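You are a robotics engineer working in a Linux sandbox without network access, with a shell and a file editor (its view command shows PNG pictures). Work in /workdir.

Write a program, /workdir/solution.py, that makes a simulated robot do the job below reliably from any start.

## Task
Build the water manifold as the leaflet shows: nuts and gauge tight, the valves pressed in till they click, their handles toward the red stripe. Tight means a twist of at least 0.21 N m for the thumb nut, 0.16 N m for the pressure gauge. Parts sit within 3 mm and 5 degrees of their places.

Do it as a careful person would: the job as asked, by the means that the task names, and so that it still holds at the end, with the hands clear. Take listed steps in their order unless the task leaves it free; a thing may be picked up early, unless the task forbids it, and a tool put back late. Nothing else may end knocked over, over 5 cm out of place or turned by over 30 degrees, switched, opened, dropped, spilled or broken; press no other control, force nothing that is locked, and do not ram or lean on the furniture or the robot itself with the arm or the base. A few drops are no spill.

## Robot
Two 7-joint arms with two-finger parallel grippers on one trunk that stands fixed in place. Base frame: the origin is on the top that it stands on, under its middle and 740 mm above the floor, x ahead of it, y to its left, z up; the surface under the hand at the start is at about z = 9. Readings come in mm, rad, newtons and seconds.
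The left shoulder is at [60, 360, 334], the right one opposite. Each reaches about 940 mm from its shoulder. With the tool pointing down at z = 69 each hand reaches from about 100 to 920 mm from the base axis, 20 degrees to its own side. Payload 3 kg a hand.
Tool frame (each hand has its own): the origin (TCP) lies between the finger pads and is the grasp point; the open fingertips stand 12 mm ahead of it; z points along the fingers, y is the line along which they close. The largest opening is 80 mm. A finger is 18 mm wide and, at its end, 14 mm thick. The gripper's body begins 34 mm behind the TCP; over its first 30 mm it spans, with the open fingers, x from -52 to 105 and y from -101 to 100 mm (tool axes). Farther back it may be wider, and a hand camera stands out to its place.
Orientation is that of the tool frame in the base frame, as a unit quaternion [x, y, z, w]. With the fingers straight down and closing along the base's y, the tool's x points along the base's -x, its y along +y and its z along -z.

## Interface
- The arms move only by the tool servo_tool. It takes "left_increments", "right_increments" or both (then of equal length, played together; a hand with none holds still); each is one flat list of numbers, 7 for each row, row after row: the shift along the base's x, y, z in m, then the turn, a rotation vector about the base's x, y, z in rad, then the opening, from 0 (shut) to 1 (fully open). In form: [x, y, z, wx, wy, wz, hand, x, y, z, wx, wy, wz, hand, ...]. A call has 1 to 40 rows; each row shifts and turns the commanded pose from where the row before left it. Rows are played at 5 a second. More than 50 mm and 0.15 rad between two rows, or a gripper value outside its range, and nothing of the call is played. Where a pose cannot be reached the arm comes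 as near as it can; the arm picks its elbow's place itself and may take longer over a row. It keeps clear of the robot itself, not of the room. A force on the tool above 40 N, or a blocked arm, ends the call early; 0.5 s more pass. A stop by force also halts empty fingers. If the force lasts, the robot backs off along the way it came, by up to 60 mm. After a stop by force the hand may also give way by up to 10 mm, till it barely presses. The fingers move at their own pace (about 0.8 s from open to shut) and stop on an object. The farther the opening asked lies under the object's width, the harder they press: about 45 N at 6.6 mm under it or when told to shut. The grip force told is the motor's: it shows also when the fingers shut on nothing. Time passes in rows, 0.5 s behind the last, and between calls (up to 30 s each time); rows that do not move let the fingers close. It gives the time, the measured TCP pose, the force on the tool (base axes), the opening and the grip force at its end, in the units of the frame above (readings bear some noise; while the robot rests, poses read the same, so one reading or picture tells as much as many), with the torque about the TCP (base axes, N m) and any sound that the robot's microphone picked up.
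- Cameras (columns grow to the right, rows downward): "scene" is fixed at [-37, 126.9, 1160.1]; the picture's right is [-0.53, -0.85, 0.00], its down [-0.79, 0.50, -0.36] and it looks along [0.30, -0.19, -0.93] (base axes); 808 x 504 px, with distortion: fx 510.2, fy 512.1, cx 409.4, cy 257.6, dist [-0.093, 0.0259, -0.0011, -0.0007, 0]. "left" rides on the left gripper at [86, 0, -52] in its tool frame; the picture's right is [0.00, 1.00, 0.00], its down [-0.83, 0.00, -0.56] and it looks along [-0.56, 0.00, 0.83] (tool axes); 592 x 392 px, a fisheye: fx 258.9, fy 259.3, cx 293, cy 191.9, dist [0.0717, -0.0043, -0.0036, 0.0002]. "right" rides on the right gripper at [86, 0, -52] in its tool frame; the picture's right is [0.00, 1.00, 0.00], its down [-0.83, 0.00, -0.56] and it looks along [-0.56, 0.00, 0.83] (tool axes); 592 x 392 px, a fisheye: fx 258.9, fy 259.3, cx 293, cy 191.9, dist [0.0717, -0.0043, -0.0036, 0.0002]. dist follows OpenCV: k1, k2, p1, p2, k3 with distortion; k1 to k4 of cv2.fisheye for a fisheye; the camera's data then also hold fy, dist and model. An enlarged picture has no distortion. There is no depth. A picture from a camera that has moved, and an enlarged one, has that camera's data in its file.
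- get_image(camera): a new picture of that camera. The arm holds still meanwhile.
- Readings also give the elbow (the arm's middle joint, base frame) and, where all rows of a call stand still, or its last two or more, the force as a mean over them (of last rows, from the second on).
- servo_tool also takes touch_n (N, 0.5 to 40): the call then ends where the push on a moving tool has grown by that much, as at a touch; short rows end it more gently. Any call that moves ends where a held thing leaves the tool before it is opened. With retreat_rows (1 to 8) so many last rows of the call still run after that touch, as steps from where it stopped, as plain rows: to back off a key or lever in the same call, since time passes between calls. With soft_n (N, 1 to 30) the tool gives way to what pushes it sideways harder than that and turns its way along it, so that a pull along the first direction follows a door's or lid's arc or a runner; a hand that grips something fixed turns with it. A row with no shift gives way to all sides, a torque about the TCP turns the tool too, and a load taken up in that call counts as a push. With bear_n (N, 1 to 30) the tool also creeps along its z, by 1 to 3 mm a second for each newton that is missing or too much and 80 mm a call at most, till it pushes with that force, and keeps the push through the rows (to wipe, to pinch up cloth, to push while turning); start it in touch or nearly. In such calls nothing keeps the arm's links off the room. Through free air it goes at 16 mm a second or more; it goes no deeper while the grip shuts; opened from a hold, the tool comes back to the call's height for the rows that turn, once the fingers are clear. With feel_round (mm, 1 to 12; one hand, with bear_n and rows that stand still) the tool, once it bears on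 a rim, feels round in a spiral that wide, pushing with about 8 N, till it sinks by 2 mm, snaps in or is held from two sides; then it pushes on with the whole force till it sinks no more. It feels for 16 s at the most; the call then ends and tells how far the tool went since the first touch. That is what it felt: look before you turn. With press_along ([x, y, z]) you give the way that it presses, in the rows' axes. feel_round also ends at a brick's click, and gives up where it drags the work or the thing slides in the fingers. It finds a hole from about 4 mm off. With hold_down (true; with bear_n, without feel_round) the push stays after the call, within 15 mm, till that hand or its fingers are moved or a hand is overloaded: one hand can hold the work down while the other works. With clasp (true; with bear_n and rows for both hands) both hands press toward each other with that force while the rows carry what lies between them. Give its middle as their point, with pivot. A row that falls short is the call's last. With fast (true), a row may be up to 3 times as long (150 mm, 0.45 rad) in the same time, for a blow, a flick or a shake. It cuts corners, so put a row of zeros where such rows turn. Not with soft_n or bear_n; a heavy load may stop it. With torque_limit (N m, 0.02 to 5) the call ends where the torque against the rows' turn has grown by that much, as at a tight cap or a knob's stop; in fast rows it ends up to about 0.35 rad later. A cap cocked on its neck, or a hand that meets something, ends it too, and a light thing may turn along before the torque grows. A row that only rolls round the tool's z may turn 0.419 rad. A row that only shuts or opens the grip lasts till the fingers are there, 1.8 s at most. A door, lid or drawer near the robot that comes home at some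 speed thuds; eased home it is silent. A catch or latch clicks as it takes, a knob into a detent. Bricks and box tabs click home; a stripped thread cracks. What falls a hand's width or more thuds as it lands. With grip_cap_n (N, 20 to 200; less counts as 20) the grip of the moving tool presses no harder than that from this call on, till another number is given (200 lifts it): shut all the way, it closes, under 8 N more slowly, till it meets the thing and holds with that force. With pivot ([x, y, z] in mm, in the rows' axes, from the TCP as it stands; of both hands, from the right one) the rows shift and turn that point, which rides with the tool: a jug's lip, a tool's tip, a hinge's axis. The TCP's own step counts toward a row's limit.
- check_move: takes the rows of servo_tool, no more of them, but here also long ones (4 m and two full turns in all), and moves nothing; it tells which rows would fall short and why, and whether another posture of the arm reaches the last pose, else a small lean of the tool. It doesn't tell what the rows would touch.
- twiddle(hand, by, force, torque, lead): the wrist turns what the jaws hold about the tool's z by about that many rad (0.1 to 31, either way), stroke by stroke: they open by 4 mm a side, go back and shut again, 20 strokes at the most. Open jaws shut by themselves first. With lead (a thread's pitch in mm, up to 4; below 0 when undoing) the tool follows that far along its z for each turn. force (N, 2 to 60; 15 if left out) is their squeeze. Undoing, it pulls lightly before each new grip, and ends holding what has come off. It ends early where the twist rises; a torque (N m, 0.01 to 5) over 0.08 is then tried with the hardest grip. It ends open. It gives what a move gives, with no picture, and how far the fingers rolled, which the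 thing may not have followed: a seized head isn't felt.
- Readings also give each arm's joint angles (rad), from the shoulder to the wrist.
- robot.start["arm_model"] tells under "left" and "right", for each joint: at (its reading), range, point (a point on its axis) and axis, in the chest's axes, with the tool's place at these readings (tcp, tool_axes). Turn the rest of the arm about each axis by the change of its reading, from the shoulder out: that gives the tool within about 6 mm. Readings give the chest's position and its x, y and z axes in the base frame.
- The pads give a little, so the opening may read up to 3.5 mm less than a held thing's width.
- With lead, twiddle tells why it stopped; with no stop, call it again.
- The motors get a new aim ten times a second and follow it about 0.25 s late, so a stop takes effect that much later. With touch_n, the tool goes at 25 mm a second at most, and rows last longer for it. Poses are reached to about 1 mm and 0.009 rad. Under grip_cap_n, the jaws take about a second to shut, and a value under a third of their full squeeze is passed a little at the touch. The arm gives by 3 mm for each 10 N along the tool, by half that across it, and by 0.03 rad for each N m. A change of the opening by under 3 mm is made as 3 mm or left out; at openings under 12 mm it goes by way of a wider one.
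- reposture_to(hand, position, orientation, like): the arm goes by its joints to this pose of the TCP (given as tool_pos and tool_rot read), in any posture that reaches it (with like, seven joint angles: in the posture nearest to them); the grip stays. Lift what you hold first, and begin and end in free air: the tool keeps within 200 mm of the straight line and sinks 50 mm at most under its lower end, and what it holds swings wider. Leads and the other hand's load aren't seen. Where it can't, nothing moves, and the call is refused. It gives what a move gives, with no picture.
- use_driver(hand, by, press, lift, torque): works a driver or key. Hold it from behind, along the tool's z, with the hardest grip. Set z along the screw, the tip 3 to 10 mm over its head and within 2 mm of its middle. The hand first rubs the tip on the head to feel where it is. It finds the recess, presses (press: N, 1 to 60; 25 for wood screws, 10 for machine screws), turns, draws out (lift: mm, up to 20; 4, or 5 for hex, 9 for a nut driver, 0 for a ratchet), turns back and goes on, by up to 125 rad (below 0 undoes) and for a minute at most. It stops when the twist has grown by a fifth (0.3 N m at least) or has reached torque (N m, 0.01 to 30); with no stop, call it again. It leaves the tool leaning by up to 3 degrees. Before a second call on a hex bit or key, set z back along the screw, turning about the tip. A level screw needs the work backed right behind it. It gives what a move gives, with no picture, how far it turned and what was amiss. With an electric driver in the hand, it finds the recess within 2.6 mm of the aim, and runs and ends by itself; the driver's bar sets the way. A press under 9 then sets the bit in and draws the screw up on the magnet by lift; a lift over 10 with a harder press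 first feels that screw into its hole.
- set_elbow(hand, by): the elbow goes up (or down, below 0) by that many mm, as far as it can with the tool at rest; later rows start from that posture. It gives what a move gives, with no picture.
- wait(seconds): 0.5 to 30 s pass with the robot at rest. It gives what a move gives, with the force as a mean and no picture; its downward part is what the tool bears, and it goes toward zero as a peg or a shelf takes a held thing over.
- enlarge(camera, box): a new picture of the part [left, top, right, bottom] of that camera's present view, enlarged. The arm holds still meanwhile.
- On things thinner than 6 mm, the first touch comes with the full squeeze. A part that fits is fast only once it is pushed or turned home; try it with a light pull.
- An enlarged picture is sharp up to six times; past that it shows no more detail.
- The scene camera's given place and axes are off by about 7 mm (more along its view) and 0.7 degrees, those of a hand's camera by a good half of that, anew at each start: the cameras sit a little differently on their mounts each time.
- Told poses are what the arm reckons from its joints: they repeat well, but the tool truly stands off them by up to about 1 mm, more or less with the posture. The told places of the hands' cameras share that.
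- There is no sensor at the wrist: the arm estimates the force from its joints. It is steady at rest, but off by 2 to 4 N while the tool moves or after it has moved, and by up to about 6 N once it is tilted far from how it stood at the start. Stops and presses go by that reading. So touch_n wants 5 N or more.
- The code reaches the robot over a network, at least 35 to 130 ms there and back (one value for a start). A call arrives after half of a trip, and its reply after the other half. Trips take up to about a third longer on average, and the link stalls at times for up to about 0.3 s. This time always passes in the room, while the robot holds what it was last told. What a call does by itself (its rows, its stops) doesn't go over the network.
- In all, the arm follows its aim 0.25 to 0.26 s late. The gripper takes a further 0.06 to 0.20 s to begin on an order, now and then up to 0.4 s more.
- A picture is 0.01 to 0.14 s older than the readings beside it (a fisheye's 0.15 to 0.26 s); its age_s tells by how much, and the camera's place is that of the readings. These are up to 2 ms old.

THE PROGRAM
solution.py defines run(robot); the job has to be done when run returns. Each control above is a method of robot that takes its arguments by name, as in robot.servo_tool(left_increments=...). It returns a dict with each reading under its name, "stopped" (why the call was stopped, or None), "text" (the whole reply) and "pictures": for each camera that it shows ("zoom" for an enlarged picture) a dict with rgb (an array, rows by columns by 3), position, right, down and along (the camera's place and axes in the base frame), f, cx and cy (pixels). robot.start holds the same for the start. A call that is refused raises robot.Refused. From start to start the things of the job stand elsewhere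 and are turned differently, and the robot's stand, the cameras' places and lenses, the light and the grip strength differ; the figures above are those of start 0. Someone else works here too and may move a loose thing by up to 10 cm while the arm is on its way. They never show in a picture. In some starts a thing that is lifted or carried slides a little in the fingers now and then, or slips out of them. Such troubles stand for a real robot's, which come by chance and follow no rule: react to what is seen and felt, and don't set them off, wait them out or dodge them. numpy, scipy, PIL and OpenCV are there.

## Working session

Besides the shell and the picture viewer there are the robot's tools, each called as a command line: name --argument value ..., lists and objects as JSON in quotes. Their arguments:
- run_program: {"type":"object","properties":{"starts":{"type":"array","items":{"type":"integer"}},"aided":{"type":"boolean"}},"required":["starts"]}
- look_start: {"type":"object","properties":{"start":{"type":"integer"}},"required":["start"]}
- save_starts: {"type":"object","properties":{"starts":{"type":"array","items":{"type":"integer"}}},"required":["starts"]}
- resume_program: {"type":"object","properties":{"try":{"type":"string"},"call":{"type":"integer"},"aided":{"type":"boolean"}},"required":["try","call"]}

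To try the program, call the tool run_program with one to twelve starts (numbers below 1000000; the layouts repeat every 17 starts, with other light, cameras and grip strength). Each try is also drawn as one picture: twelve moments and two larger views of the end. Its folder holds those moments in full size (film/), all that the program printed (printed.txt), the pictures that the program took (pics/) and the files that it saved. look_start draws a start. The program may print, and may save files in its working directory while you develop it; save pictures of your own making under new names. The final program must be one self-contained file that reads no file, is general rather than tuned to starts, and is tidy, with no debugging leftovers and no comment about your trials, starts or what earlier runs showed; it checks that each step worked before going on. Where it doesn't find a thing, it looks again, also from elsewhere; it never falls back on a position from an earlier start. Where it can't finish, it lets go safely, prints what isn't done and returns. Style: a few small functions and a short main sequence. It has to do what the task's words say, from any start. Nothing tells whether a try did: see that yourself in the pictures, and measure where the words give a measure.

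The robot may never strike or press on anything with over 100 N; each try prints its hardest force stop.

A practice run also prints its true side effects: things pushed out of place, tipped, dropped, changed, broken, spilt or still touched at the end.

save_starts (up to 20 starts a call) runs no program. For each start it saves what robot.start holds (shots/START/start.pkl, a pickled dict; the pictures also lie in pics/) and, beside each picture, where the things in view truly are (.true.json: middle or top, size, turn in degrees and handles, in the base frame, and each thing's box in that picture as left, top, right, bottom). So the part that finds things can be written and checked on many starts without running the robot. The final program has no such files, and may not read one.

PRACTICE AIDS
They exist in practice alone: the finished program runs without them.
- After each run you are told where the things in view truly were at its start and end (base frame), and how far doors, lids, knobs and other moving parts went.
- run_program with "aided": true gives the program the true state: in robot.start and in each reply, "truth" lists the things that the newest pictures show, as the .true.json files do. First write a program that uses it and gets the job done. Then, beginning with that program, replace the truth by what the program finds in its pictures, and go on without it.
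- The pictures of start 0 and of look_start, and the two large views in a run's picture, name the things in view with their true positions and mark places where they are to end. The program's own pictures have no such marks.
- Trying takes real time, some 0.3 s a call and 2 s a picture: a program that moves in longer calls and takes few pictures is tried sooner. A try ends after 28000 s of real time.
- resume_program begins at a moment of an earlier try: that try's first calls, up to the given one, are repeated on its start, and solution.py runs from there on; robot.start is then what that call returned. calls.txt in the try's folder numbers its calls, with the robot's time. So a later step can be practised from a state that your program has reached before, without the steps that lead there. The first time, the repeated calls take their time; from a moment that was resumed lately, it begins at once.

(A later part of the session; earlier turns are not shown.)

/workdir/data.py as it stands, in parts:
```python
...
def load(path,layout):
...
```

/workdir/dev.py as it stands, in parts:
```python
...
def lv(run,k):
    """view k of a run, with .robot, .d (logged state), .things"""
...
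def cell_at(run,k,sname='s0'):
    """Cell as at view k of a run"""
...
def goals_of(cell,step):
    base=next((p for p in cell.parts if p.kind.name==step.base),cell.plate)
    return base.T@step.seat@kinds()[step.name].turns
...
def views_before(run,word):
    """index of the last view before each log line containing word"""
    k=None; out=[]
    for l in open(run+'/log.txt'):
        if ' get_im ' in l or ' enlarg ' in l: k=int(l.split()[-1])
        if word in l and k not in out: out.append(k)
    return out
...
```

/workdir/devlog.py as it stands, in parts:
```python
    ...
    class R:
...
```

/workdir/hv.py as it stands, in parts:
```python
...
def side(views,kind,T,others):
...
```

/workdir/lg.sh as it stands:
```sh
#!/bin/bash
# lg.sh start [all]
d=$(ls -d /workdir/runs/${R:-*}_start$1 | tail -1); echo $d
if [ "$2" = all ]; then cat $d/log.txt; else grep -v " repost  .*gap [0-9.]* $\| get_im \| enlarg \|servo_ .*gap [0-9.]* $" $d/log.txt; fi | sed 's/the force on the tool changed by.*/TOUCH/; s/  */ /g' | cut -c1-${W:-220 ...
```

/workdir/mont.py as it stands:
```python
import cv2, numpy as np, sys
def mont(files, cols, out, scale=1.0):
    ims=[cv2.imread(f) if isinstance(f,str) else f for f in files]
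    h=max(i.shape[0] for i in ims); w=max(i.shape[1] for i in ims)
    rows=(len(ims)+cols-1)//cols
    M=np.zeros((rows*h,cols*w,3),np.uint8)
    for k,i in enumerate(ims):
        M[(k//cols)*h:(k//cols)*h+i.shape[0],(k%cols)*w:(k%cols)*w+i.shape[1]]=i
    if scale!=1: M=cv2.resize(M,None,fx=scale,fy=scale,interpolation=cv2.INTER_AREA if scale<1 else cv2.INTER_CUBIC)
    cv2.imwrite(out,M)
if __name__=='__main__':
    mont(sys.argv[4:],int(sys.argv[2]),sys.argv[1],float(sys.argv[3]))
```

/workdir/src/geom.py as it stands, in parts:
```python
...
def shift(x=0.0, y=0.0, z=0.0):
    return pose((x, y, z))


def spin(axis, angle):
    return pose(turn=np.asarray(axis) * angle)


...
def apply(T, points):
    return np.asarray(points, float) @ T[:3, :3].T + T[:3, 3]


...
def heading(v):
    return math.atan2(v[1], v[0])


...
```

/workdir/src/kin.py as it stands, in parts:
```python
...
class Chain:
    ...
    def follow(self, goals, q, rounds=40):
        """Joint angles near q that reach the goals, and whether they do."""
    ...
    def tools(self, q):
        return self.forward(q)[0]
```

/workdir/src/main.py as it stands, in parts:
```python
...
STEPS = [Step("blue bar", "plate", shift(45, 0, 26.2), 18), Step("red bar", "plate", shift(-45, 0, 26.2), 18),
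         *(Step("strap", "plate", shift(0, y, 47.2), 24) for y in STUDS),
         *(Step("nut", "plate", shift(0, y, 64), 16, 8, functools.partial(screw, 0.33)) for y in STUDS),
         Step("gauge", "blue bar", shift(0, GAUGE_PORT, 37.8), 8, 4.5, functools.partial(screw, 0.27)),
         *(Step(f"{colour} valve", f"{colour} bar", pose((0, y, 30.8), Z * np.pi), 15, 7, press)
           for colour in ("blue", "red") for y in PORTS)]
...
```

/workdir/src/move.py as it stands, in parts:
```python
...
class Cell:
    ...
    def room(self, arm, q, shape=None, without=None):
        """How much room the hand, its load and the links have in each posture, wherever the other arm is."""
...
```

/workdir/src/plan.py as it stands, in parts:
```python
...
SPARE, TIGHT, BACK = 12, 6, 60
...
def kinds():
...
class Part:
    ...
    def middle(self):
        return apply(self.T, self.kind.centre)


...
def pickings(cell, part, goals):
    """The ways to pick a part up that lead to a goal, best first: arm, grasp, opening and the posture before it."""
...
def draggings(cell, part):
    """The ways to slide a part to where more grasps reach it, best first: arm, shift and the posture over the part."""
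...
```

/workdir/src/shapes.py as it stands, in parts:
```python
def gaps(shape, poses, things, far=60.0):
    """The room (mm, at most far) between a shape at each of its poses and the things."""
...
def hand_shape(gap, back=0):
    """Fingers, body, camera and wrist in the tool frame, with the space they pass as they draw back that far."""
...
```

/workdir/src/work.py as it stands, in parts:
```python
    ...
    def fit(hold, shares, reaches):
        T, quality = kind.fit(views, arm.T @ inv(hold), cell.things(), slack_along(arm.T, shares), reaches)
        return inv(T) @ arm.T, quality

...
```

```bash
cd /workdir && export OMP_NUM_THREADS=1 OPENBLAS_NUM_THREADS=1 && cat > a_.py <<'E'
from dev import *
run='/workdir/runs/026_start42'
ks=views_before(run,'# pick red valve right 79'); print(ks)
cell=cell_at(run,ks[0]); L,R=cell.arms
part=[p for p in cell.parts if not p.step][0]
goals=goals_of(cell,STEPS[-1])
print(part.T)
for arm,k,op,q in pickings(cell,part,goals)[:30]:
    T=part.T@part.kind.grasps[k]
    qf,ok=arm.chain.follow(T[None],q[None],16)
    print(arm.name,k,op,T[:3,3],T[:3,2],q,qf[0],'foot %.0f'%gaps(hand_shape(op),T,[arm.foot])[0])
for arm,way,q in draggings(cell,part)[:10]: print(arm.name,way,q)
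for r in ('022_start8',):
    for k in views_before('/workdir/runs/'+r,'# pick red valve right 47'):
        d=pickle.load(open(f'/workdir/runs/{r}/v{k+1:03d}.pkl','rb')); T=d['tool']@shift(z=BACK); print(T[:3,2:].T,d['q'][1],R.chain.follow(T[None],d['q'][1][None],16))
E
python3 a_.py; grep -n "^71[78]" -A3 runs/026_start42/calls.txt | cut -c1-600
```

```text
[144, 147, 150, 155, 158, 161]
[[   0.99   -0.     -0.12  159.26]
 [  -0.12   -0.     -0.99 -397.19]
 [   0.      1.     -0.     12.26]
 [   0.      0.      0.      1.  ]]
right 1036 79 [ 160.74 -431.03   17.91] [-0.7   0.09 -0.71] [-0.48  0.1   0.12  2.92 -0.22  0.91 -0.02] [-0.42  0.27 -0.01  2.98 -0.34  0.68  0.05] foot 21
right 1608 79 [ 166.7  -431.78   17.91] [-0.7   0.09 -0.71] [-0.47  0.11  0.11  2.9  -0.22  0.91 -0.02] [-0.41  0.27 -0.02  2.97 -0.32  0.69  0.04] foot 26
right 1512 79 [ 154.79 -430.29   17.91] [-0.7   0.09 -0.71] [-0.49  0.09  0.13  2.94 -0.23  0.9  -0.02] [-0.44  0.26 -0.01  3.   -0.37  0.67  0.06] foot 16
right 987 79 [ 156.16 -430.46   16.11] [-0.26  0.03 -0.97] [-0.92  0.24  0.66  2.87  2.64 -0.38  0.36] [-0.38  0.41  0.27  2.93  2.23 -0.13  0.93] foot 10
right 988 79 [ 157.18 -430.59   19.98] [-0.26  0.03 -0.97] [-0.83  0.22  0.54  2.86  2.73 -0.39  0.24] [-0.42  0.4   0.29  2.91  2.31 -0.16  0.82] foot 11
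right 1575 79 [ 162.11 -431.2    16.11] [-0.26  0.03 -0.97] [-0.91  0.25  0.65  2.85  2.64 -0.4   0.36] [-0.43  0.41  0.31  2.91  2.23 -0.16  0.91] foot 15
right 1479 79 [ 150.2  -429.72   16.11] [-0.26  0.03 -0.97] [-0.8   0.22  0.51  2.88  2.71 -0.36  0.26] [-0.33  0.41  0.21  2.93  2.29 -0.11  0.85] foot 4
right 1576 79 [ 163.14 -431.33   19.98] [-0.26  0.03 -0.97] [-0.98  0.25  0.72  2.85  2.64 -0.41  0.36] [-0.48  0.4   0.35  2.91  2.24 -0.18  0.89] foot 16
right 1480 79 [ 151.23 -429.85   19.98] [-0.26  0.03 -0.97] [-0.84  0.21  0.54  2.87  2.73 -0.38  0.24] [-0.39  0.39  0.25  2.93  2.31 -0.13  0.83] foot 6
right [ 68.94 -57.85   0.  ] [-0.12  0.08  0.09  2.96  2.7  -0.39  1.45]
right [ 45.   -77.94   0.  ] [-0.12  0.08  0.09  2.96  2.7  -0.39  1.45]
right [ 15.63 -88.63   0.  ] [-0.12  0.08  0.09  2.96  2.7  -0.39  1.45]
right [ -31.26 -177.27    0.  ] [-0.12  0.08  0.09  2.96  2.7  -0.39  1.45]
right [-15.63 -88.63   0.  ] [-0.12  0.08  0.09  2.96  2.7  -0.39  1.45]
right [ 20.   -34.64   0.  ] [-0.12  0.08  0.09  2.96  2.7  -0.39  1.45]
right [  6.95 -39.39   0.  ] [-0.12  0.08  0.09  2.96  2.7  -0.39  1.45]
right [ 30.64 -25.71   0.  ] [-0.12  0.08  0.09  2.96  2.7  -0.39  1.45]
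right [ 84.57 -30.78   0.  ] [-0.9   0.11 -0.24  2.92 -2.76 -0.42 -1.51]
right [ -6.95 -39.39   0.  ] [-0.12  0.08  0.09  2.96  2.7  -0.39  1.45]
[[   0.08    0.7    -0.71]
 [ 160.05 -446.01   18.05]] [ 0.33  0.56 -1.29  2.9   0.96  1.24 -0.34] (array([[-0.11,  0.42, -0.76,  2.95,  1.06,  0.95, -0.34]]), array([ True]))
717:717 1753.5 s servo_tool
718:718 1754.8 s servo_tool
719-719 1757.4 s servo_tool
720-720 1759.8 s reposture_to
721-721 1773.7 s reposture_to
```

```bash
cd /workdir && R=026 W=150 ./lg.sh 42 all | awk '/^764 /,0' | grep -v "get_im\|enlarg" | grep -n "drag\|REFUSED\|TROUBLE\|pick" | head -40;  export OMP_NUM_THREADS=1 OPENBLAS_NUM_THREADS=1 && cat > a_.py <<'E'
from dev import *
rows=[]
for run in sorted(glob.glob('/workdir/runs/02[0-6]_*')):
    if not os.path.exists(run+'/swings.pkl'): continue
    with open(run+'/swings.pkl','rb') as f:
        while True:
            try: s=pickle.load(f)
            except EOFError: break
            if s['q1'][3]>2.85 or s['q0'][3]>2.95: rows.append((run[-11:],s))
for r,s in sorted(rows,key=lambda r:-r[1]['q1'][3])[:45]: print(r,s['n'],s['arm'][0],s['q1'],s['ok'],s.get('q2',np.zeros(7))[[2,3]],'%.2f'%(s['q1'][3]+.2*abs(np.sin(s['q1'][2]))))
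print(len(rows),[ (r,s['q0']) for r,s in rows if s['q0'][3]>2.96])
E
python3 a_.py
```

```text
6: # drag red valve right [ 162.03 -430.9 12.1 ] [ 68.94 -57.85 0. ]
10:REFUSED right reposture_to was refused: it found no way there; nothing moved
11: # drag red valve right [ 162.03 -430.9 12.1 ] [ 15.63 -88.63 0. ]
15:REFUSED right reposture_to was refused: it found no way there; nothing moved
16: # drag red valve right [ 162.03 -430.9 12.1 ] [ 45. -77.94 0. ]
18: # drag red valve right [ 162.03 -430.9 12.1 ] [ -31.26 -177.27 0. ]
20: # drag red valve right [ 162.03 -430.9 12.1 ] [-15.63 -88.63 0. ]
22: # drag red valve right [ 162.03 -430.9 12.1 ] [ 20. -34.64 0. ]
24: # TROUBLE no way was found
39: # pick red valve right 79 [ 5.66 5.66 33.4 ] [-0.71 -0.71 0. ] [-0.7 0.08 -0.71]
44: # TROUBLE the red valve was not where the fingers went
56:REFUSED right reposture_to was refused: it found no way there; nothing moved
61: # pick red valve right 79 [11.66 5.66 33.4 ] [-0.71 -0.71 0. ] [-0.7 0.08 -0.71]
66: # TROUBLE the red valve was not where the fingers went
80: # pick red valve right 79 [11.66 5.66 33.4 ] [-0.71 -0.71 0. ] [-0.7 0.08 -0.71]
85: # TROUBLE the red valve was not where the fingers went
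95: # drag red valve right [ 161.81 -430.77 12.21] [ 68.94 -57.85 0. ]
98:REFUSED right reposture_to was refused: it found no way there; nothing moved
99: # drag red valve right [ 161.81 -430.77 12.21] [ 45. -77.94 0. ]
101: # drag red valve right [ 161.81 -430.77 12.21] [ 20. -34.64 0. ]
103: # drag red valve right [ 161.81 -430.77 12.21] [ 30.64 -25.71 0. ]
105: # drag red valve right [ 161.81 -430.77 12.21] [ 15.63 -88.63 0. ]
107: # drag red valve right [ 161.81 -430.77 12.21] [ 6.95 -39.39 0. ]
109: # TROUBLE no way was found
/023_start6 157 l [ 0.62 -0.53  0.16  3.01 -1.85  0.23  0.06] True [0.16 3.01] 3.04
/023_start2 329 l [ 0.61  0.01  0.55  3.01 -2.3  -0.2  -0.72] False [0. 0.] 3.11
/023_start2 330 l [ 0.55 -0.02  0.58  3.01 -2.29 -0.22 -0.81] False [0. 0.] 3.12
/023_start2 330 l [ 0.52 -0.03  0.59  3.01 -2.29 -0.23 -0.86] False [0. 0.] 3.12
/023_start6 157 l [ 0.72 -0.62  0.56  3.01 -2.33  0.08  1.52] False [0. 0.] 3.11
/023_start2 330 l [ 0.75 -0.37 -0.    3.01 -1.98 -0.07 -1.37] True [0.03 3.01] 3.01
/023_start2 194 r [ 1.02 -0.21  0.04  3.01  1.86  0.03 -1.98] True [0.09 3.01] 3.02
/023_start6 159 l [-0.3  -1.56  1.6   3.01 -1.46  0.39 -3.03] False [0. 0.] 3.21
/023_start6 160 l [-0.3  -1.56  1.6   3.01 -1.46  0.39 -3.03] False [0. 0.] 3.21
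/023_start6 161 l [-0.3  -1.56  1.6   3.01 -1.46  0.39 -3.03] False [0. 0.] 3.21
/023_start6 318 r [-1.85 -1.01  1.17  3.01  1.57  1.99 -0.55] True [1.12 3.  ] 3.19
/023_start7 67 r [-0.26 -0.41  0.95  3.01 -2.83  0.34 -0.4 ] False [0. 0.] 3.17
/023_start7 68 r [-0.26 -0.41  0.95  3.01 -2.83  0.34 -0.4 ] False [0. 0.] 3.17
/023_start7 69 r [-0.26 -0.41  0.95  3.01 -2.83  0.34 -0.4 ] False [0. 0.] 3.17
/023_start7 70 r [-0.26 -0.41  0.95  3.01 -2.83  0.34 -0.4 ] False [0. 0.] 3.17
/023_start6 156 l [ 0.72 -0.62  0.54  3.01 -2.32  0.09  1.52] True [0.54 3.01] 3.11
/023_start2 326 l [ 0.29 -0.34  0.26  3.01 -2.19 -0.48 -2.11] True [0.2  3.01] 3.06
/023_start6 155 l [ 0.71 -0.61  0.51  3.01 -2.3   0.12  1.5 ] True [0.5  3.01] 3.10
/023_start6 156 l [ 0.72 -0.62  0.58  3.01 -2.36  0.06  1.55] False [0. 0.] 3.12
/023_start6 366 r [ 0.92 -0.13 -0.1   3.01 -2.49 -0.54 -1.37] True [-0.05  3.01] 3.03
/023_start7 329 r [ 1.71 -1.31 -1.48  3.01 -1.23  1.56  1.56] False [0. 0.] 3.21
/023_start7 330 r [ 1.71 -1.31 -1.48  3.01 -1.23  1.56  1.56] False [0. 0.] 3.21
/023_start7 331 r [ 1.71 -1.31 -1.48  3.01 -1.23  1.56  1.56] False [0. 0.] 3.21
/023_start7 332 r [ 1.71 -1.31 -1.48  3.01 -1.23  1.56  1.56] False [0. 0.] 3.21
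/023_start7 333 r [ 1.71 -1.31 -1.48  3.01 -1.23  1.56  1.56] False [0. 0.] 3.21
/023_start6 155 l [ 0.73 -0.63  0.66  3.01 -2.42 -0.    1.6 ] False [0. 0.] 3.13
/023_start2 194 r [ 1.67 -0.14  0.06  3.01  2.57  0.09 -2.27] False [0. 0.] 3.02
/023_start2 327 l [ 0.53 -0.14  0.37  3.01 -2.27 -0.31 -1.3 ] True [0.4 3. ] 3.08
/023_start7 301 r [ 0.27 -0.17 -0.46  3.01 -0.73  0.94  1.36] True [-0.36  3.01] 3.09
/023_start6 154 l [ 0.68 -0.61  0.37  3.01 -2.17  0.24  1.41] True [0.35 3.01] 3.08
/023_start2 189 r [ 1.07 -0.14 -0.31  3.    1.79 -0.34 -1.56] True [-0.28  3.  ] 3.07
/023_start6 155 l [ 0.76 -0.65  0.97  3.   -2.67 -0.26  1.81] False [0. 0.] 3.17
/023_start6 156 l [ 0.76 -0.65  0.97  3.   -2.67 -0.26  1.81] False [0. 0.] 3.17
/023_start6 157 l [ 0.76 -0.65  0.97  3.   -2.67 -0.26  1.81] False [0. 0.] 3.17
/023_start6 77 r [ 1.12 -0.12 -0.01  3.   -2.38 -0.08 -0.46] True [-0.01  3.01] 3.01
/023_start0 230 l [-1.71 -0.72  1.04  3.    0.22  0.67  1.1 ] True [1.02 3.  ] 3.18
/023_start2 328 l [ 0.61 -0.04  0.47  3.   -2.31 -0.24 -0.89] True [0.57 3.02] 3.09
/023_start7 356 r [ 0.4  -0.57 -0.57  3.   -1.85  0.62  0.13] True [-0.54  3.  ] 3.11
/023_start2 194 r [ 1.72 -0.15  0.    3.    2.6   0.08 -2.32] False [0. 0.] 3.00
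/023_start6 60 l [ 2.15 -1.38 -1.31  3.   -1.31  1.48  0.36] False [0. 0.] 3.20
/023_start6 61 l [ 2.15 -1.38 -1.31  3.   -1.31  1.48  0.36] False [0. 0.] 3.20
/023_start6 62 l [ 2.15 -1.38 -1.31  3.   -1.31  1.48  0.36] False [0. 0.] 3.20
/023_start6 63 l [ 2.15 -1.38 -1.31  3.   -1.31  1.48  0.36] False [0. 0.] 3.20
/023_start2 376 r [-1.52  1.53  1.21  3.    2.62  0.71 -2.53] True [1.25 3.01] 3.19
/023_start0 389 l [ 1.48 -1.15 -1.44  3.   -1.23  1.32 -1.09] False [0. 0.] 3.20
803 [('/023_start0', array([-1.42, -0.15, -0.41,  2.98,  0.85,  0.64,  0.82])), ('/023_start0', array([-1.43, -0.11,  0.58,  3.  ,  2.37, -0.17, -0.98])), ('/023_start0', array([ 0.23, -0.42,  0.46,  2.97, -2.76,  0.75, -2.52])), ('/023_start0', array([-1.29, -0.41,  1.05,  2.96, -0.22,  0.58, -2.11])), ('/023_start0', array([-1.7 , -0.7 ,  1.02,  3.  ,  0.18,  0.67,  1.13])), ('/023_start0', array([-2.09, -0.85,  1.32,  3.  ,  1.39,  1.35,  1.46])), ('/023_start0', array([-0.48, -0.08, -0.08,  2.98, -1.5 ,  1.13, -0.14])), ('/023_start0', array([ 0.24,  0.74, -1.25,  2.97,  0.67,  0.87, -0.41])), ('/023_start0', array([ 1.37, -1.02, -1.27,  2.98, -0.99,  1.28, -0.94])), ('/023_start0', array([ 1.37, -1.02, -1.27,  2.98, -0.99,  1.28, -0.94])), ('/023_start0', array([ 1.37, -1.02, -1.27,  2.98, -0.99,  1.28, -0.94])), ('/023_start2', array([ 0.28, -0.69, -0.95,  2.98, -1.15,  1.13, -3.01])), ('/023_start2', array([ 1.03, -0.13, -0.28,  3.  ,  1.81, -0.34, -1.58])), ('/023_start2', array([ 1.62, -0.04, -0.  ,  3.  ,  2.32,  0.26, -1.82])), ('/023_start2', array([ 1.62, -0.04, -0.  ,  3.  ,  2.32,  0.26, -1.82])), ('/023_start2', array([ 1.62, -0.1 ,  0.05,  3.  ,  2.47,  0.17, -2.08])), ('/023_start2', array([ 1.62, -0.1 ,  0.05,  3.  ,  2.47,  0.17, -2.08])), ('/023_start2', array([ 1.6 , -0.13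,  0.1 ,  3.  ,  2.54,  0.13, -2.21])), ('/023_start2', array([ 1.6 , -0.13,  0.1 ,  3.  ,  2.54,  0.13, -2.21])), ('/023_start2', array([ 1.62, -0.14,  0.13,  3.01,  2.54,  0.1 , -2.22])), ('/023_start2', array([ 1.62, -0.14,  0.13,  3.01,  2.54,  0.1 , -2.22])), ('/023_start2', array([ 1.62, -0.14,  0.13,  3.01,  2.54,  0.1 , -2.22])), ('/023_start2', array([ 1.62, -0.14,  0.13,  3.01,  2.54,  0.1 , -2.22])), ('/023_start2', array([ 0.95, -0.21,  0.09,  3.01,  1.86,  0.05, -1.97])), ('/023_start2', array([ 1.14, -0.15, -0.3 ,  2.99, -1.97, -0.29,  0.24])), ('/023_start2', array([-0.62, -0.9 ,  1.35,  2.98,  1.22,  1.17,  0.38])), ('/023_start2', array([ 0.41, -0.15,  0.31,  2.98,  0.5 ,  0.69, -1.04])), ('/023_start2', array([ 0.48, -0.2 , -0.05,  2.97, -0.21,  1.27, -1.63])), ('/023_start2', array([ 0.41, -0.03, -0.44,  2.96,  2.37,  0.07,  0.87])), ('/023_start2', array([-0.01, -0.6 ,  0.64,  2.97, -0.87, -0.11, -2.39])), ('/023_start2', array([-0.01, -0.6 ,  0.64,  2.97, -0.87, -0.11, -2.39])), ('/023_start2', array([ 0.35, -0.34,  0.2 ,  3.01, -2.21, -0.47, -2.1 ])), ('/023_start2', array([ 0.35, -0.34,  0.2 ,  3.01, -2.21, -0.47, -2.1 ])), ('/023_start2', array([ 0.51, -0.14,  0.4 ,  3.  , -2.28, -0.32, -1.29])), ('/023_start2', array([ 0.51, -0.14,  0.4 ,  3.  , -2.28, -0.32, -1.29])), ('/023_start2', array([ 0.49, -0.05,  0.57,  3.02, -2.26, -0.24, -0.96])), ('/023_start2', array([ 0.49, -0.05,  0.57,  3.02, -2.26, -0.24, -0.96])), ('/023_start2', array([ 0.49, -0.04,  0.6 ,  3.01, -2.29, -0.24, -0.9 ])), ('/023_start2', array([ 0.49, -0.04,  0.6 ,  3.01, -2.29, -0.24, -0.9 ])), ('/023_start2', array([ 0.49, -0.04,  0.6 ,  3.01, -2.29, -0.24, -0.9 ])), ('/023_start2', array([ 0.72, -0.37,  0.03,  3.01, -1.97, -0.07, -1.38])), ('/023_start2', array([ 0.54, -1.45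, -1.24,  3.  , -0.95,  2.02, -0.05])), ('/023_start2', array([-0.82, -0.22, -0.38,  3.  , -1.06,  0.84,  0.48])), ('/023_start2', array([ 0.16, -0.75, -1.  ,  2.97, -0.21,  0.96,  0.25])), ('/023_start2', array([ 0.16, -0.75, -1.  ,  2.97, -0.21,  0.96,  0.25])), ('/023_start2', array([-1.5 ,  1.46,  1.25,  3.01,  2.62,  0.76, -2.46])), ('/023_start2', array([ 0.48, -0.14, -0.09,  2.98,  1.02,  0.95, -0.13])), ('/023_start6', array([ 1.96, -1.26, -1.09,  2.98, -1.19,  1.41,  0.28])), ('/023_start6', array([ 1.96, -1.26, -1.09,  2.98, -1.19,  1.41,  0.28])), ('/023_start6', array([ 1.96, -1.26, -1.09,  2.98, -1.19,  1.41,  0.28])), ('/023_start6', array([ 1.96, -1.26, -1.09,  2.98, -1.19,  1.41,  0.28])), ('/023_start6', array([-0.74, -0.5 ,  0.81,  2.96,  0.54,  1.27,  1.09])), ('/023_start6', array([ 1.22, -0.14,  0.08,  2.99, -2.62, -0.11,  0.03])), ('/023_start6', array([ 1.34, -0.14, -0.02,  2.99, -2.54, -0.12,  0.04])), ('/023_start6', array([ 1.42, -0.29, -0.01,  3.  , -2.64, -0.11, -0.07])), ('/023_start6', array([ 1.11, -0.12, -0.01,  3.01, -2.37, -0.07, -0.48])), ('/023_start6', array([ 0.21, -0.21,  0.43,  2.97, -2.6 ,  0.01, -2.96])), ('/023_start6', array([ 0.21, -0.21,  0.43,  2.97, -2.6 ,  0.01, -2.96])), ('/023_start6', array([ 0.21, -0.21,  0.43,  2.97, -2.6 ,  0.01, -2.96])), ('/023_start6', array([ 0.21, -0.21,  0.43,  2.97, -2.6 ,  0.01, -2.96])), ('/023_start6', array([ 0.22, -0.21,  0.51,  2.97, -2.59,  0.  , -3.02])), ('/023_start6', array([ 0.22, -0.21,  0.51,  2.97, -2.59,  0.  , -3.02])), ('/023_start6', array([ 0.22, -0.21,  0.51,  2.97, -2.59,  0.  , -3.02])), ('/023_start6', array([ 0.22, -0.21,  0.53,  2.97, -2.59,  0.01, -3.03])), ('/023_start6', array([ 0.22, -0.21,  0.53,  2.97, -2.59,  0.01, -3.03])), ('/023_start6', array([ 0.07, -0.62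, -0.7 ,  2.96,  1.97,  0.09, -1.39])), ('/023_start6', array([ 0.91, -0.68, -0.85,  2.99, -0.01,  0.48, -2.32])), ('/023_start6', array([ 0.7 , -0.6 ,  0.35,  3.01, -2.17,  0.25,  1.4 ])), ('/023_start6', array([ 0.7 , -0.6 ,  0.35,  3.01, -2.17,  0.25,  1.4 ])), ('/023_start6', array([ 0.7 , -0.6 ,  0.35,  3.01, -2.17,  0.25,  1.4 ])), ('/023_start6', array([ 0.72, -0.61,  0.5 ,  3.01, -2.29,  0.12,  1.49])), ('/023_start6', array([ 0.72, -0.61,  0.5 ,  3.01, -2.29,  0.12,  1.49])), ('/023_start6', array([ 0.72, -0.61,  0.5 ,  3.01, -2.29,  0.12,  1.49])), ('/023_start6', array([ 0.72, -0.62,  0.54,  3.01, -2.31,  0.1 ,  1.5 ])), ('/023_start6', array([ 0.72, -0.62,  0.54,  3.01, -2.31,  0.1 ,  1.5 ])), ('/023_start6', array([ 0.72, -0.62,  0.54,  3.01, -2.31,  0.1 ,  1.5 ])), ('/023_start6', array([ 0.62, -0.53,  0.16,  3.01, -1.85,  0.22,  0.07])), ('/023_start6', array([ 0.32, -0.31,  0.57,  2.98, -2.47, -0.44, -1.89])), ('/023_start6', array([ 0.92, -0.25, -0.5 ,  2.99, -2.5 , -0.05,  0.38])), ('/023_start6', array([-0.52, -0.47,  0.34,  2.97, -0.7 , -0.25,  0.33])), ('/023_start6', array([-0.52, -0.47,  0.34,  2.97, -0.7 , -0.25,  0.33])), ('/023_start6', array([-0.63, -0.48,  0.47,  2.98, -0.98, -0.23,  0.5 ])), ('/023_start6', array([-0.63, -0.48,  0.47,  2.98, -0.98, -0.23,  0.5 ])), ('/023_start6', array([-0.63, -0.48,  0.47,  2.98, -0.98, -0.23,  0.5 ])), ('/023_start6', array([-0.68, -0.49,  0.52,  2.98, -1.07, -0.24,  0.57])), ('/023_start6', array([-0.68, -0.49,  0.52,  2.98, -1.07, -0.24,  0.57])), ('/023_start6', array([-1.85, -0.7 ,  1.09,  2.96,  1.11,  1.15, -0.58])), ('/023_start6', array([-1.57, -0.87,  1.24,  3.  ,  1.05,  0.74, -0.7 ])), ('/023_start6', array([-1.8 , -0.9 ,  1.12,  3.  ,  1.52,  1.89, -0.56])), ('/023_start6', array([-0.59, -0.57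,  0.45,  3.  ,  0.81,  1.51, -0.96])), ('/023_start6', array([ 1.21, -0.49, -0.33,  2.98, -1.08,  0.64, -1.08])), ('/023_start6', array([ 0.63, -0.73,  0.11,  2.99, -2.64, -0.51, -1.27])), ('/023_start6', array([ 0.87, -0.13, -0.05,  3.01, -2.49, -0.55, -1.37])), ('/023_start6', array([ 1.03, -0.5 ,  0.5 ,  2.98, -2.61, -0.39, -1.08])), ('/023_start6', array([ 1.03, -0.5 ,  0.5 ,  2.98, -2.61, -0.39, -1.08])), ('/023_start6', array([ 1.15, -0.57,  0.55,  2.99, -2.62, -0.42, -1.14])), ('/023_start6', array([ 1.15, -0.57,  0.55,  2.99, -2.62, -0.42, -1.14])), ('/023_start6', array([ 1.15, -0.57,  0.55,  2.99, -2.62, -0.42, -1.14])), ('/023_start6', array([ 1.19, -0.58,  0.56,  2.99, -2.63, -0.43, -1.16])), ('/023_start6', array([ 1.19, -0.58,  0.56,  2.99, -2.63, -0.43, -1.16])), ('/023_start6', array([-1.66, -0.5 ,  0.69,  2.98, -2.23, -0.18, -0.42])), ('/023_start6', array([-1.66, -0.5 ,  0.69,  2.98, -2.23, -0.18, -0.42])), ('/023_start6', array([-1.66, -0.5 ,  0.69,  2.98, -2.23, -0.18, -0.42])), ('/023_start6', array([-1.68, -0.51,  0.7 ,  2.99, -2.25, -0.18, -0.43])), ('/023_start6', array([-1.68, -0.51,  0.7 ,  2.99, -2.25, -0.18, -0.43])), ('/023_start7', array([ 0.04, -0.3 ,  0.75,  2.96, -2.72,  0.43, -0.18])), ('/023_start7', array([ 0.04, -0.3 ,  0.75,  2.96, -2.72,  0.43, -0.18])), ('/023_start7', array([-0.07, -0.34,  0.8 ,  2.99, -2.77,  0.39, -0.32])), ('/023_start7', array([-0.07, -0.34,  0.8 ,  2.99, -2.77,  0.39, -0.32])), ('/023_start7', array([-0.07, -0.34,  0.8 ,  2.99, -2.77,  0.39, -0.32])), ('/023_start7', array([-0.07, -0.34,  0.8 ,  2.99, -2.77,  0.39, -0.32])), ('/023_start7', array([-0.95, -0.7 ,  1.54,  2.98,  1.21,  0.93, -1.93])), ('/023_start7', array([-0.01, -0.13, -0.41,  2.98, -0.77,  0.77, -1.09])), ('/023_start7', array([ 0.07, -1.43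, -1.2 ,  2.97, -1.09,  1.76, -2.21])), ('/023_start7', array([ 0.07, -1.43, -1.2 ,  2.97, -1.09,  1.76, -2.21])), ('/023_start7', array([ 0.07, -1.43, -1.2 ,  2.97, -1.09,  1.76, -2.21])), ('/023_start7', array([ 0.52, -0.14, -0.12,  2.96, -0.69,  0.47,  0.06])), ('/023_start7', array([ 0.42, -0.17,  0.27,  3.  , -1.93, -0.08, -0.99])), ('/023_start7', array([ 0.18, -0.16, -0.36,  3.01, -0.72,  0.93,  1.35])), ('/023_start7', array([ 1.44, -1.  , -1.23,  2.97, -1.02,  1.38,  1.08])), ('/023_start7', array([ 1.44, -1.  , -1.23,  2.97, -1.02,  1.38,  1.08])), ('/023_start7', array([ 1.44, -1.  , -1.23,  2.97, -1.02,  1.38,  1.08])), ('/023_start7', array([ 1.44, -1.  , -1.23,  2.97, -1.02,  1.38,  1.08])), ('/023_start7', array([ 1.44, -1.  , -1.23,  2.97, -1.02,  1.38,  1.08])), ('/023_start7', array([ 1.44, -1.  , -1.23,  2.97, -1.02,  1.38,  1.08])), ('/023_start7', array([ 1.39, -0.95, -1.22,  2.97, -1.01,  1.33,  0.82])), ('/023_start7', array([ 1.39, -0.95, -1.22,  2.97, -1.01,  1.33,  0.82])), ('/023_start7', array([ 1.35, -0.91, -1.2 ,  2.98, -0.98,  1.29,  0.68])), ('/023_start7', array([ 1.35, -0.91, -1.2 ,  2.98, -0.98,  1.29,  0.68])), ('/023_start7', array([ 0.3 , -0.12,  0.2 ,  2.97,  1.24,  0.53, -1.44])), ('/023_start7', array([ 0.37, -0.56, -0.54,  3.  , -1.84,  0.6 ,  0.13])), ('024_start11', array([ 0.27, -0.52,  0.03,  2.98, -0.33,  0.41, -1.06])), ('024_start11', array([ 0.13, -0.23,  0.02,  2.96,  0.06,  0.4 , -1.45])), ('/024_start3', array([-0.01, -0.13, -0.07,  3.01, -1.09, -0.02, -2.13])), ('/024_start3', array([ 0.59, -0.42,  0.01,  2.99,  1.3 ,  0.42, -1.8 ])), ('026_start36', array([ 0.73, -0.5 ,  0.05,  2.98,  1.46,  0.53, -1.75])), ('026_start50', array([ 1.08, -0.39, -0.06,  2.98, -0.06,  0.85, -0.59]))]
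```

```bash
cd /workdir && R=026 W=330 ./lg.sh 35 all | awk '/SAVED s1 /,/SAVED s2 /' | grep -v "get_im\|enlarg" | head -42; ls runs/026_start35 | grep -v "^v[0-9]"; ls runs/026_start35/film
```

```text
SAVED s1 call 99
100 186s/391 R repost [ 364.8 -104.5 398. ] F [ 1. 2.7 -1.1] gap 80.0 
101 189s/394 L repost [231. 689.4 508.8] F [-0.2 1.1 1.5] gap 37.1 
102 191s/396 L repost [386.5 631.8 240.3] F [0.2 0.4 1.9] gap 37.1 
105 196s/401 L repost [416.9 714.2 223.8] F [-0.7 0.5 0.5] gap 37.1 
 # search red bar [359.95 648.23 22.08] [-0. -0. 1.] score 1.74 ERR [-0. 1.2 -0.9] tilt 0/0
 # search strap [190.18 752.78 8.39] [0. 0. 1.] score 1.70 ERR [ 0.2 1.8 -0.6] tilt 0/0
 # search strap [544.83 765.5 8.5 ] [-0. -0. 1.] score 1.38 ERR [-0.2 0.5 -0.5] tilt 0/0
108 205s/419 L servo_ d=[0. 0. 0.] [416.2 714.5 224.4] F [-0.8 0.7 0.6] gap 41.0 
109 211s/424 L repost [382.6 690.1 133.1] F [-0.7 1.7 -0.3] gap 41.0 
110 214s/426 L repost [364.7 648. 79.6] F [-0.5 0.2 -0.4] gap 41.0 
 # pick red bar left 41 [ 0. 8. 20.] [ 0. 0. -1.] [ 0. -0. -1.]
 # last look [-0.31 -0.83 0.38] [-0. -0. -0.01] q 0.92 ERR [-0.4 0.4 -0.5] tilt 0/0
113 217s/430 L servo_ {'touch_n': 8} d=[ -0.35 -0.68 -39.77] [365. 647.6 39.4] F [-1.8 0.2 0.6] gap 41.0 
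114 218s/431 L servo_ {'touch_n': 8} d=[ -0.75 -0.18 -19.57] [363.9 648. 20.3] F [-1.5 0.6 -0.5] gap 41.0 
115 220s/432 L servo_ d=[0. 0. 0.] [363.5 647.3 20.7] F [-1.6 1.6 -0.4] gap 30.0 
116 221s/434 L servo_ {'touch_n': 15} d=[ 0. 0. 15.] [363.5 646.9 35.1] F [-1.7 0.5 -2.5] gap 30.0 
117 225s/438 L servo_ {'touch_n': 20} d=[ 0. -0.08 85.63] [363.3 647.2 120.7] F [-1.5 1.2 -0.8] gap 30.0 
 # hold red bar [-0.02 0.19 -0.34] [0. 0.24 0.05] q 0.72 ERR [-0.7 0.2 -0.3] tilt 0/0
120 258s/596 L repost [494.4 560.1 178.7] F [ 0. 0.2 -2.9] gap 30.0 
121 261s/600 L repost [515.3 371.3 356. ] F [-0.4 1.4 -3.3] gap 30.0 
122 264s/604 L repost [544. 188.3 350.4] F [-1.3 1.4 -3.7] gap 30.0 
123 266s/606 L repost [565. 149.7 439.2] F [-1.8 0.6 -3. ] gap 30.0 
124 270s/611 L repost [231.3 203.7 136. ] F [ 4.4 -3.6 -2.1] gap 30.2 
125 271s/613 L repost [278.2 275.2 133.6] F [-1.8 1.6 -1.3] gap 26.0 stopped (left hand): the force on the tool passed its limit at 46 N (the readings are from after the stop); the commanded pose is now the measured one
 # TROUBLE the left arm stopped on its way: stopped (left hand): the force on the tool passed its limit at 46 N (the readings are from after the stop); the commanded pose is now the measured one
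126 273s/615 L servo_ d=[0. 0. 0.] [279.3 274.9 133.9] F [-0.6 1. -1.3] gap 25.9 
127 274s/617 L servo_ d=[0. 0. 0.] [279.3 274.9 133.7] F [-0.6 1. 0.4] gap 80.0 
128 277s/620 L repost [583.3 254.8 378.4] F [-1. 1. -3.4] gap 80.0 
129 280s/621 L repost [332.2 434.6 456. ] F [ 0.6 1.4 -0.2] gap 80.0 
130 282s/623 L repost [292.1 275.6 622.4] F [-0.7 1.6 1. ] gap 80.0 
131 284s/624 R repost [266.4 250.4 250.7] F [-0.4 1.8 -0.5] gap 80.0 
134 288s/628 R repost [363.1 207.5 228.5] F [0.5 2.1 0.7] gap 80.0 
 # search red bar [277.52 255.95 35.33] [-0.99 0.03 0.1 ] score 1.29 ERR [-0.5 -0.1 0.3] tilt 84/87
137 294s/637 L repost [218.2 170.8 622.6] F [-0.8 1.7 0.2] gap 80.0 
138 296s/639 R repost [253.7 236.6 253.4] F [-1.8 1.4 0.7] gap 80.0 
141 298s/642 L repost [273.8 236.5 622.5] F [-1.3 1. -0.5] gap 80.0 
142 300s/643 R repost [341.3 196.7 236.8] F [-1.7 2.1 -0.6] gap 80.0 
 # search red bar [277.72 256.39 35.34] [-0.99 0.03 0.1 ] score 1.45 ERR [-0.3 0.4 0.3] tilt 84/87
 # search blue valve [353.75 100.11 33.57] [-0. -0. 1.] score 1.33 ERR [-0.3 0.1 -0.4] tilt 0/0
145 307s/655 R servo_ d=[0. 0. 0.] [341.5 196.7 236.8] F [-1.8 1.7 -0.6] gap 42.0 
146 308s/656 L repost [273.7 236.1 622.5] F [-1.2 0.9 -0.5] gap 80.0 
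calls.txt
film
film.png
log.txt
pics
printed.txt
s0.pkl
s1.pkl
s10.pkl
s11.pkl
s12.pkl
s2.pkl
s3.pkl
s4.pkl
s5.pkl
s6.pkl
s7.pkl
s8.pkl
s9.pkl
solution.py
swings.pkl
00_0s.png
01_43s.png
02_75s.png
03_170s.png
04_273s.png
05_385s.png
06_540s.png
07_828s.png
08_1158s.png
09_1424s.png
10_1666s.png
11_1769s.png
```

View /workdir/runs/026_start35/film/04_273s.png

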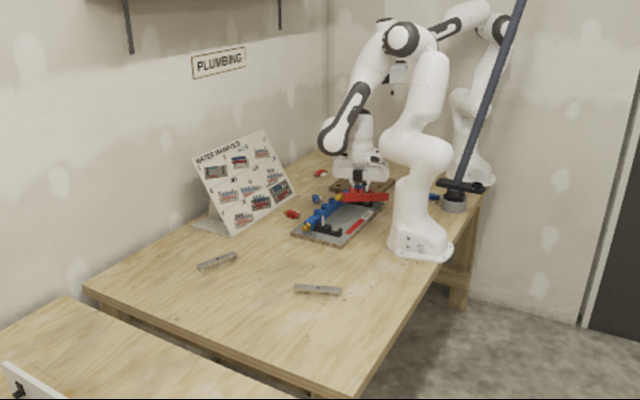

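```bash
cd /workdir && export OMP_NUM_THREADS=1 OPENBLAS_NUM_THREADS=1 && cat > a_.py <<'E'
from dev import *
run='/workdir/runs/026_start35'
sw=[]
with open(run+'/swings.pkl','rb') as f:
    while True:
        try: sw.append(pickle.load(f))
        except EOFError: break
k=views_before(run,'stopped on its way')[0]; cell=cell_at(run,k); L,R=cell.arms
print(cell.plate.T[:3,3],heading(cell.plate.T[:3,0]))
for s in sw:
    if 119<=s['n']<=124:
        q=np.linspace(s['q0'],s['q1'],6); T=L.chain.tools(q)
        print(s['n'],s['q0'],'->',s['q1'],'\n  room',cell.room(L,q),'lowest',[round(apply(t@inv(L.hold),L.load.kind.corners)[:,2].min()) for t in T],'yaw',[round(np.degrees(heading((t@inv(L.hold))[:3,1]))) for t in T],'tilt',np.degrees(np.arccos(-T[:,2,2])).round())
        if s['n']==124: print(T[:,:3,3])
print([(p.kind.name,p.middle.round()) for p in cell.parts if norm(p.middle-(280,250,0))<350])
E
python3 a_.py
```

```text
[339.43 310.25   0.12] -0.0003295774689260484
119 [ 0.7   0.35 -1.34  2.63  0.71  0.54  1.89] -> [ 0.32 -0.01 -0.74  2.63  0.11  0.28  1.23] 
  room [54.67 53.68 56.72 65.45 85.93 87.55] lowest [100, 95, 95, 103, 124, 151] yaw [-180, 165, 149, 133, 117, 101] tilt [ 0.  0.  1.  4.  9. 14.]
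120 [ 0.38 -0.01 -0.81  2.62  0.1   0.28  1.24] -> [ 0.13 -0.51 -0.14  2.68 -0.42  0.51  0.62] 
  room [88.   88.   88.   85.27 88.   88.  ] lowest [152, 174, 195, 214, 233, 255] yaw [101, 84, 68, 52, 36, 18] tilt [14. 16. 18. 21. 24. 29.]
121 [ 0.13 -0.51 -0.15  2.68 -0.42  0.5   0.62] -> [-0.22 -0.35  0.46  2.59 -1.11  0.1  -0.63] 
  room [88. 88. 88. 88. 88. 88.] lowest [255, 258, 278, 311, 330, 278] yaw [19, -11, -40, -64, -85, -106] tilt [29. 36. 41. 45. 48. 49.]
122 [-0.2  -0.35  0.44  2.59 -1.13  0.1  -0.61] -> [-0.77 -0.51  0.86  2.43 -1.27 -0.35 -0.9 ] 
  room [88. 88. 88. 88. 88. 88.] lowest [278, 298, 310, 316, 316, 312] yaw [-105, -109, -114, -118, -123, -130] tilt [49. 53. 57. 60. 62. 63.]
123 [-0.73 -0.5   0.83  2.44 -1.24 -0.33 -0.95] -> [-0.78 -0.28  1.27  2.79 -2.47 -0.51 -1.29] 
  room [88.   88.   55.62 30.81 30.41 29.51] lowest [312, 215, 148, 113, 103, 109] yaw [-130, -159, 174, 151, 132, 113] tilt [63. 51. 38. 26. 14.  2.]
124 [-0.77 -0.28  1.26  2.79 -2.48 -0.51 -1.3 ] -> [-1.45 -0.23  1.45  2.74 -2.62 -0.5  -2.05] 
  room [32.17 31.77 30.81 29.86 26.4  26.66] lowest [109, 109, 109, 109, 109, 108] yaw [112, 108, 103, 99, 95, 90] tilt [3. 2. 2. 1. 1. 1.]
[[231.1  203.58 136.09]
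 [246.89 224.27 134.85]
 [260.44 246.39 133.76]
 [271.64 269.72 132.83]
 [280.41 294.05 132.04]
 [286.68 319.15 131.4 ]]
[('blue bar', array([385., 323.,  50.])), ('red valve', array([515., 364.,  12.])), ('blue valve', array([501., 200.,  12.])), ('blue valve', array([354., 100.,  34.])), ('blue valve', array([102., -45.,  12.])), ('nut', array([420., -68.,  29.])), ('nut', array([374.,   2.,  29.]))]
```

```bash
cd /workdir && export OMP_NUM_THREADS=1 OPENBLAS_NUM_THREADS=1 && cat > hv2.py <<'E'
from hv import *
import sys
def cases(run):
    ks=[]; 
    for l in open(run+'/log.txt'):
        if ' get_im ' in l or ' enlarg ' in l: ks.append(int(l.split()[-1]))
        if l.startswith('  # sits') and 'valve' in l: yield l.split()[2]+' valve',ks[-2:]
for run in sorted(glob.glob('/workdir/runs/026_*'))[int(sys.argv[1])::2]:
    for name,ks in cases(run):
        vs=[lv(run,k) for k in ks]; kind=kinds()[name]; d=vs[0].d
        c=[(norm(T[:2,3]-d['tool'][:2,3]),i) for i,(n,T,p) in enumerate(d['parts']) if n==name and p]; i=min(c)[1]; T=d['parts'][i][1]
        others=vs[0].fixed+[(kinds()[n].shape,U) for j,(n,U,p) in enumerate(d['parts']) if j!=i and U is not None]
        fits=[kind.fit(vs,T@spin(Z,a*np.pi/2),others,np.diag([.3,.3,.3,.05,.05,.3]),(5,3,2,1.2)) for a in range(4)]
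        q=np.array([f[1] for f in fits]); s=side(vs,kind,T,others)
        print(run[-2:],name[:1],ks[0],'q',q[0].round(2),q[1:]-q[0],'side',s[1:]-s[0],flush=True)
E
(python3 hv2.py 0 > /tmp/a0 & python3 hv2.py 1 > /tmp/a1; wait); cat /tmp/a0 /tmp/a1 | sed 's/  */ /g'
```

```text
35 b 94 q 0.56 [-0.14 -0.11 -0.04] side [-0.28 -0.08 -0.08]
35 b 102 q 0.67 [-0.16 -0.11 -0.18] side [-0.1 -0.12 -0.09]
35 b 113 q 0.81 [-0.18 -0.17 -0.17] side [ 0. -0.19 -0.02]
35 r 124 q 0.68 [-0.16 -0.12 -0.13] side [ 0.01 -0.16 0.01]
35 r 135 q 0.7 [-0.17 -0.09 -0.16] side [-0. -0.17 -0. ]
35 r 146 q 0.67 [-0.1 -0.14 -0.1 ] side [-0.01 -0.01 -0.17]
37 b 85 q 0.77 [-0.18 -0.17 -0.17] side [ 0. -0.26 0. ]
37 b 96 q 0.77 [-0.13 -0.26 -0.17] side [ 0. 0. -0.18]
37 b 104 q 0.77 [-0.17 -0.09 -0.18] side [-0.17 -0.17 -0.17]
37 r 115 q 0.59 [-0.09 -0.04 -0.06] side [-0.12 -0.13 -0.08]
37 r 126 q 0.7 [-0.12 -0.16 -0.1 ] side [-0.08 -0.01 -0.08]
37 r 137 q 0.84 [-0.16 -0.13 -0.18] side [-0.01 -0.17 0. ]
41 b 94 q 0.83 [-0.22 -0.19 -0.16] side [-0. -0.18 -0.02]
41 b 105 q 0.82 [-0.2 -0.14 -0.24] side [-0.18 -0.17 -0.17]
41 b 116 q 0.76 [-0.2 -0.14 -0.18] side [-0. -0.17 -0.01]
41 r 127 q 0.74 [-0.2 -0.05 -0.16] side [-0.17 -0.17 -0.17]
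41 r 138 q 0.84 [-0.2 -0.14 -0.19] side [ 0. -0.18 -0.02]
41 r 152 q 0.8 [-0.13 -0.12 -0.18] side [-0.02 -0.16 0. ]
43 b 104 q 0.72 [-0.22 -0.11 -0.12] side [-0.26 -0.08 -0.08]
43 b 115 q 0.68 [-0.21 -0.24 -0.17] side [-0.01 -0.17 -0.03]
43 b 129 q 0.83 [-0.23 -0.15 -0.24] side [-0.16 -0.16 -0.16]
43 r 144 q 0.68 [-0.15 -0.1 -0.12] side [ 0. -0.17 -0.02]
43 r 155 q 0.67 [-0.03 -0.12 -0.09] side [-0. -0. -0.15]
43 r 157 q 0.63 [-0.14 -0.08 -0.13] side [ 0. -0.17 0. ]
43 r 168 q 0.68 [-0.16 -0.11 -0.14] side [-0. -0.17 -0.01]
45 b 84 q 0.71 [-0.18 -0.1 -0.08] side [-0.25 -0.07 -0.08]
45 b 95 q 0.81 [-0.21 -0.2 -0.21] side [-0.01 -0.19 -0.02]
45 b 106 q 0.74 [-0.18 -0.15 -0.18] side [ 0. -0.16 -0.02]
45 r 117 q 0.65 [-0.1 -0.07 -0.05] side [-0.08 -0.06 -0.08]
45 r 128 q 0.69 [-0.11 -0.04 -0.14] side [ 0.01 -0.16 0.01]
45 r 136 q 0.69 [-0.11 -0.13 -0.12] side [ 0. 0. -0.16]
47 b 82 q 0.75 [-0.19 -0.16 -0.16] side [ 0. -0.16 -0.01]
47 b 93 q 0.65 [-0.17 -0.18 -0.18] side [-0.05 -0.02 -0.1 ]
47 b 95 q 0.77 [-0.22 -0.14 -0.2 ] side [ 0. -0.16 -0. ]
47 b 103 q 0.68 [-0.17 -0.24 -0.2 ] side [-0.01 -0.17 0. ]
47 r 117 q 0.65 [-0.16 -0.11 -0.06] side [-0.26 -0.17 -0.17]
47 r 128 q 0.69 [-0.19 -0.14 -0.2 ] side [-0.18 -0.17 -0.17]
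47 r 141 q 0.69 [-0.19 -0.18 -0.15] side [-0.09 -0. -0.06]
36 b 98 q 0.74 [-0.18 -0.09 -0.13] side [-0.17 -0.17 -0.17]
36 b 109 q 0.75 [-0.18 -0.11 -0.16] side [ 0.01 -0.17 0. ]
36 b 120 q 0.76 [-0.18 -0.2 -0.19] side [-0. -0.17 0. ]
36 r 134 q 0.81 [-0.21 -0.16 -0.2 ] side [ 0.02 -0.15 0.02]
36 r 145 q 0.79 [-0.19 -0.12 -0.22] side [-0.15 -0.15 -0.15]
36 r 156 q 0.76 [-0.19 -0.16 -0.19] side [ 0.01 -0.23 0. ]
39 b 89 q 0.64 [-0.21 -0.16 -0.17] side [-0.15 -0.16 -0.15]
39 b 102 q 0.76 [-0.17 -0.12 -0.17] side [ 0. -0.17 -0.02]
39 b 113 q 0.62 [-0.07 -0.05 -0.14] side [-0.09 -0.07 -0.18]
39 b 115 q 0.6 [-0.05 -0.1 -0.09] side [ 0. 0. -0.17]
39 r 126 q 0.64 [-0.1 -0.07 -0.09] side [-0.01 -0.16 0. ]
39 r 137 q 0.76 [-0.2 -0.07 -0.17] side [-0.15 -0.15 -0.15]
39 r 139 q 0.72 [-0.11 -0.14 -0.13] side [-0. -0.16 0. ]
39 r 150 q 0.57 [-0.03 -0.09 -0.08] side [-0. 0.01 -0.14]
39 r 152 q 0.75 [-0.15 -0.09 -0.18] side [ 0.01 -0.15 0.01]
42 b 94 q 0.69 [-0.19 -0.1 -0.21] side [-0.19 -0.19 -0.19]
42 b 105 q 0.69 [-0.19 -0.11 -0.24] side [-0.2 -0.19 -0.19]
42 b 116 q 0.68 [-0.18 -0.14 -0.18] side [-0.01 -0.16 -0.02]
42 r 130 q 0.76 [-0.19 -0.2 -0.18] side [-0. -0.18 0.01]
42 r 141 q 0.65 [-0.12 -0.08 -0.1 ] side [ 0.01 -0.14 -0. ]
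44 b 94 q 0.8 [-0.22 -0.17 -0.15] side [-0. -0.18 -0.02]
44 b 107 q 0.81 [-0.25 -0.2 -0.22] side [-0.01 -0.17 -0.02]
44 b 118 q 0.74 [-0.21 -0.12 -0.18] side [-0.03 -0.19 -0.03]
44 r 129 q 0.79 [-0.22 -0.13 -0.16] side [ 0.01 -0.15 0.01]
44 r 140 q 0.72 [-0.15 -0.09 -0.14] side [ 0.02 -0.13 0.02]
44 r 151 q 0.79 [-0.16 -0.12 -0.12] side [ 0. -0.16 -0.02]
46 b 87 q 0.65 [-0.15 -0.08 -0.06] side [-0.27 -0.08 -0.08]
46 b 103 q 0.77 [-0.23 -0.16 -0.23] side [-0.08 -0.16 -0.08]
46 b 111 q 0.65 [-0.13 0.06 -0.13] side [ 0.01 0.16 -0.01]
46 r 126 q 0.71 [-0.18 -0.12 -0.15] side [ 0. -0.15 -0.02]
46 r 139 q 0.73 [-0.19 -0.11 -0.19] side [-0.01 -0.16 -0.01]
46 r 150 q 0.63 [-0.1 -0.13 -0.13] side [-0.01 -0.01 -0.15]
50 b 88 q 0.63 [-0.15 -0.08 -0.08] side [ 0. -0.17 -0.01]
50 b 102 q 0.78 [-0.19 -0.09 -0.19] side [-0.18 -0.18 -0.18]
50 b 113 q 0.69 [-0.14 -0.11 -0.11] side [ 0. -0.16 -0.01]
50 r 129 q 0.8 [-0.14 -0.16 -0.17] side [ 0.01 -0.18 0.01]
50 r 145 q 0.75 [-0.22 -0.1 -0.18] side [-0.25 -0.16 -0.16]
50 r 156 q 0.63 [ 0.03 -0.18 0.02] side [-0. -0. -0.16]
```

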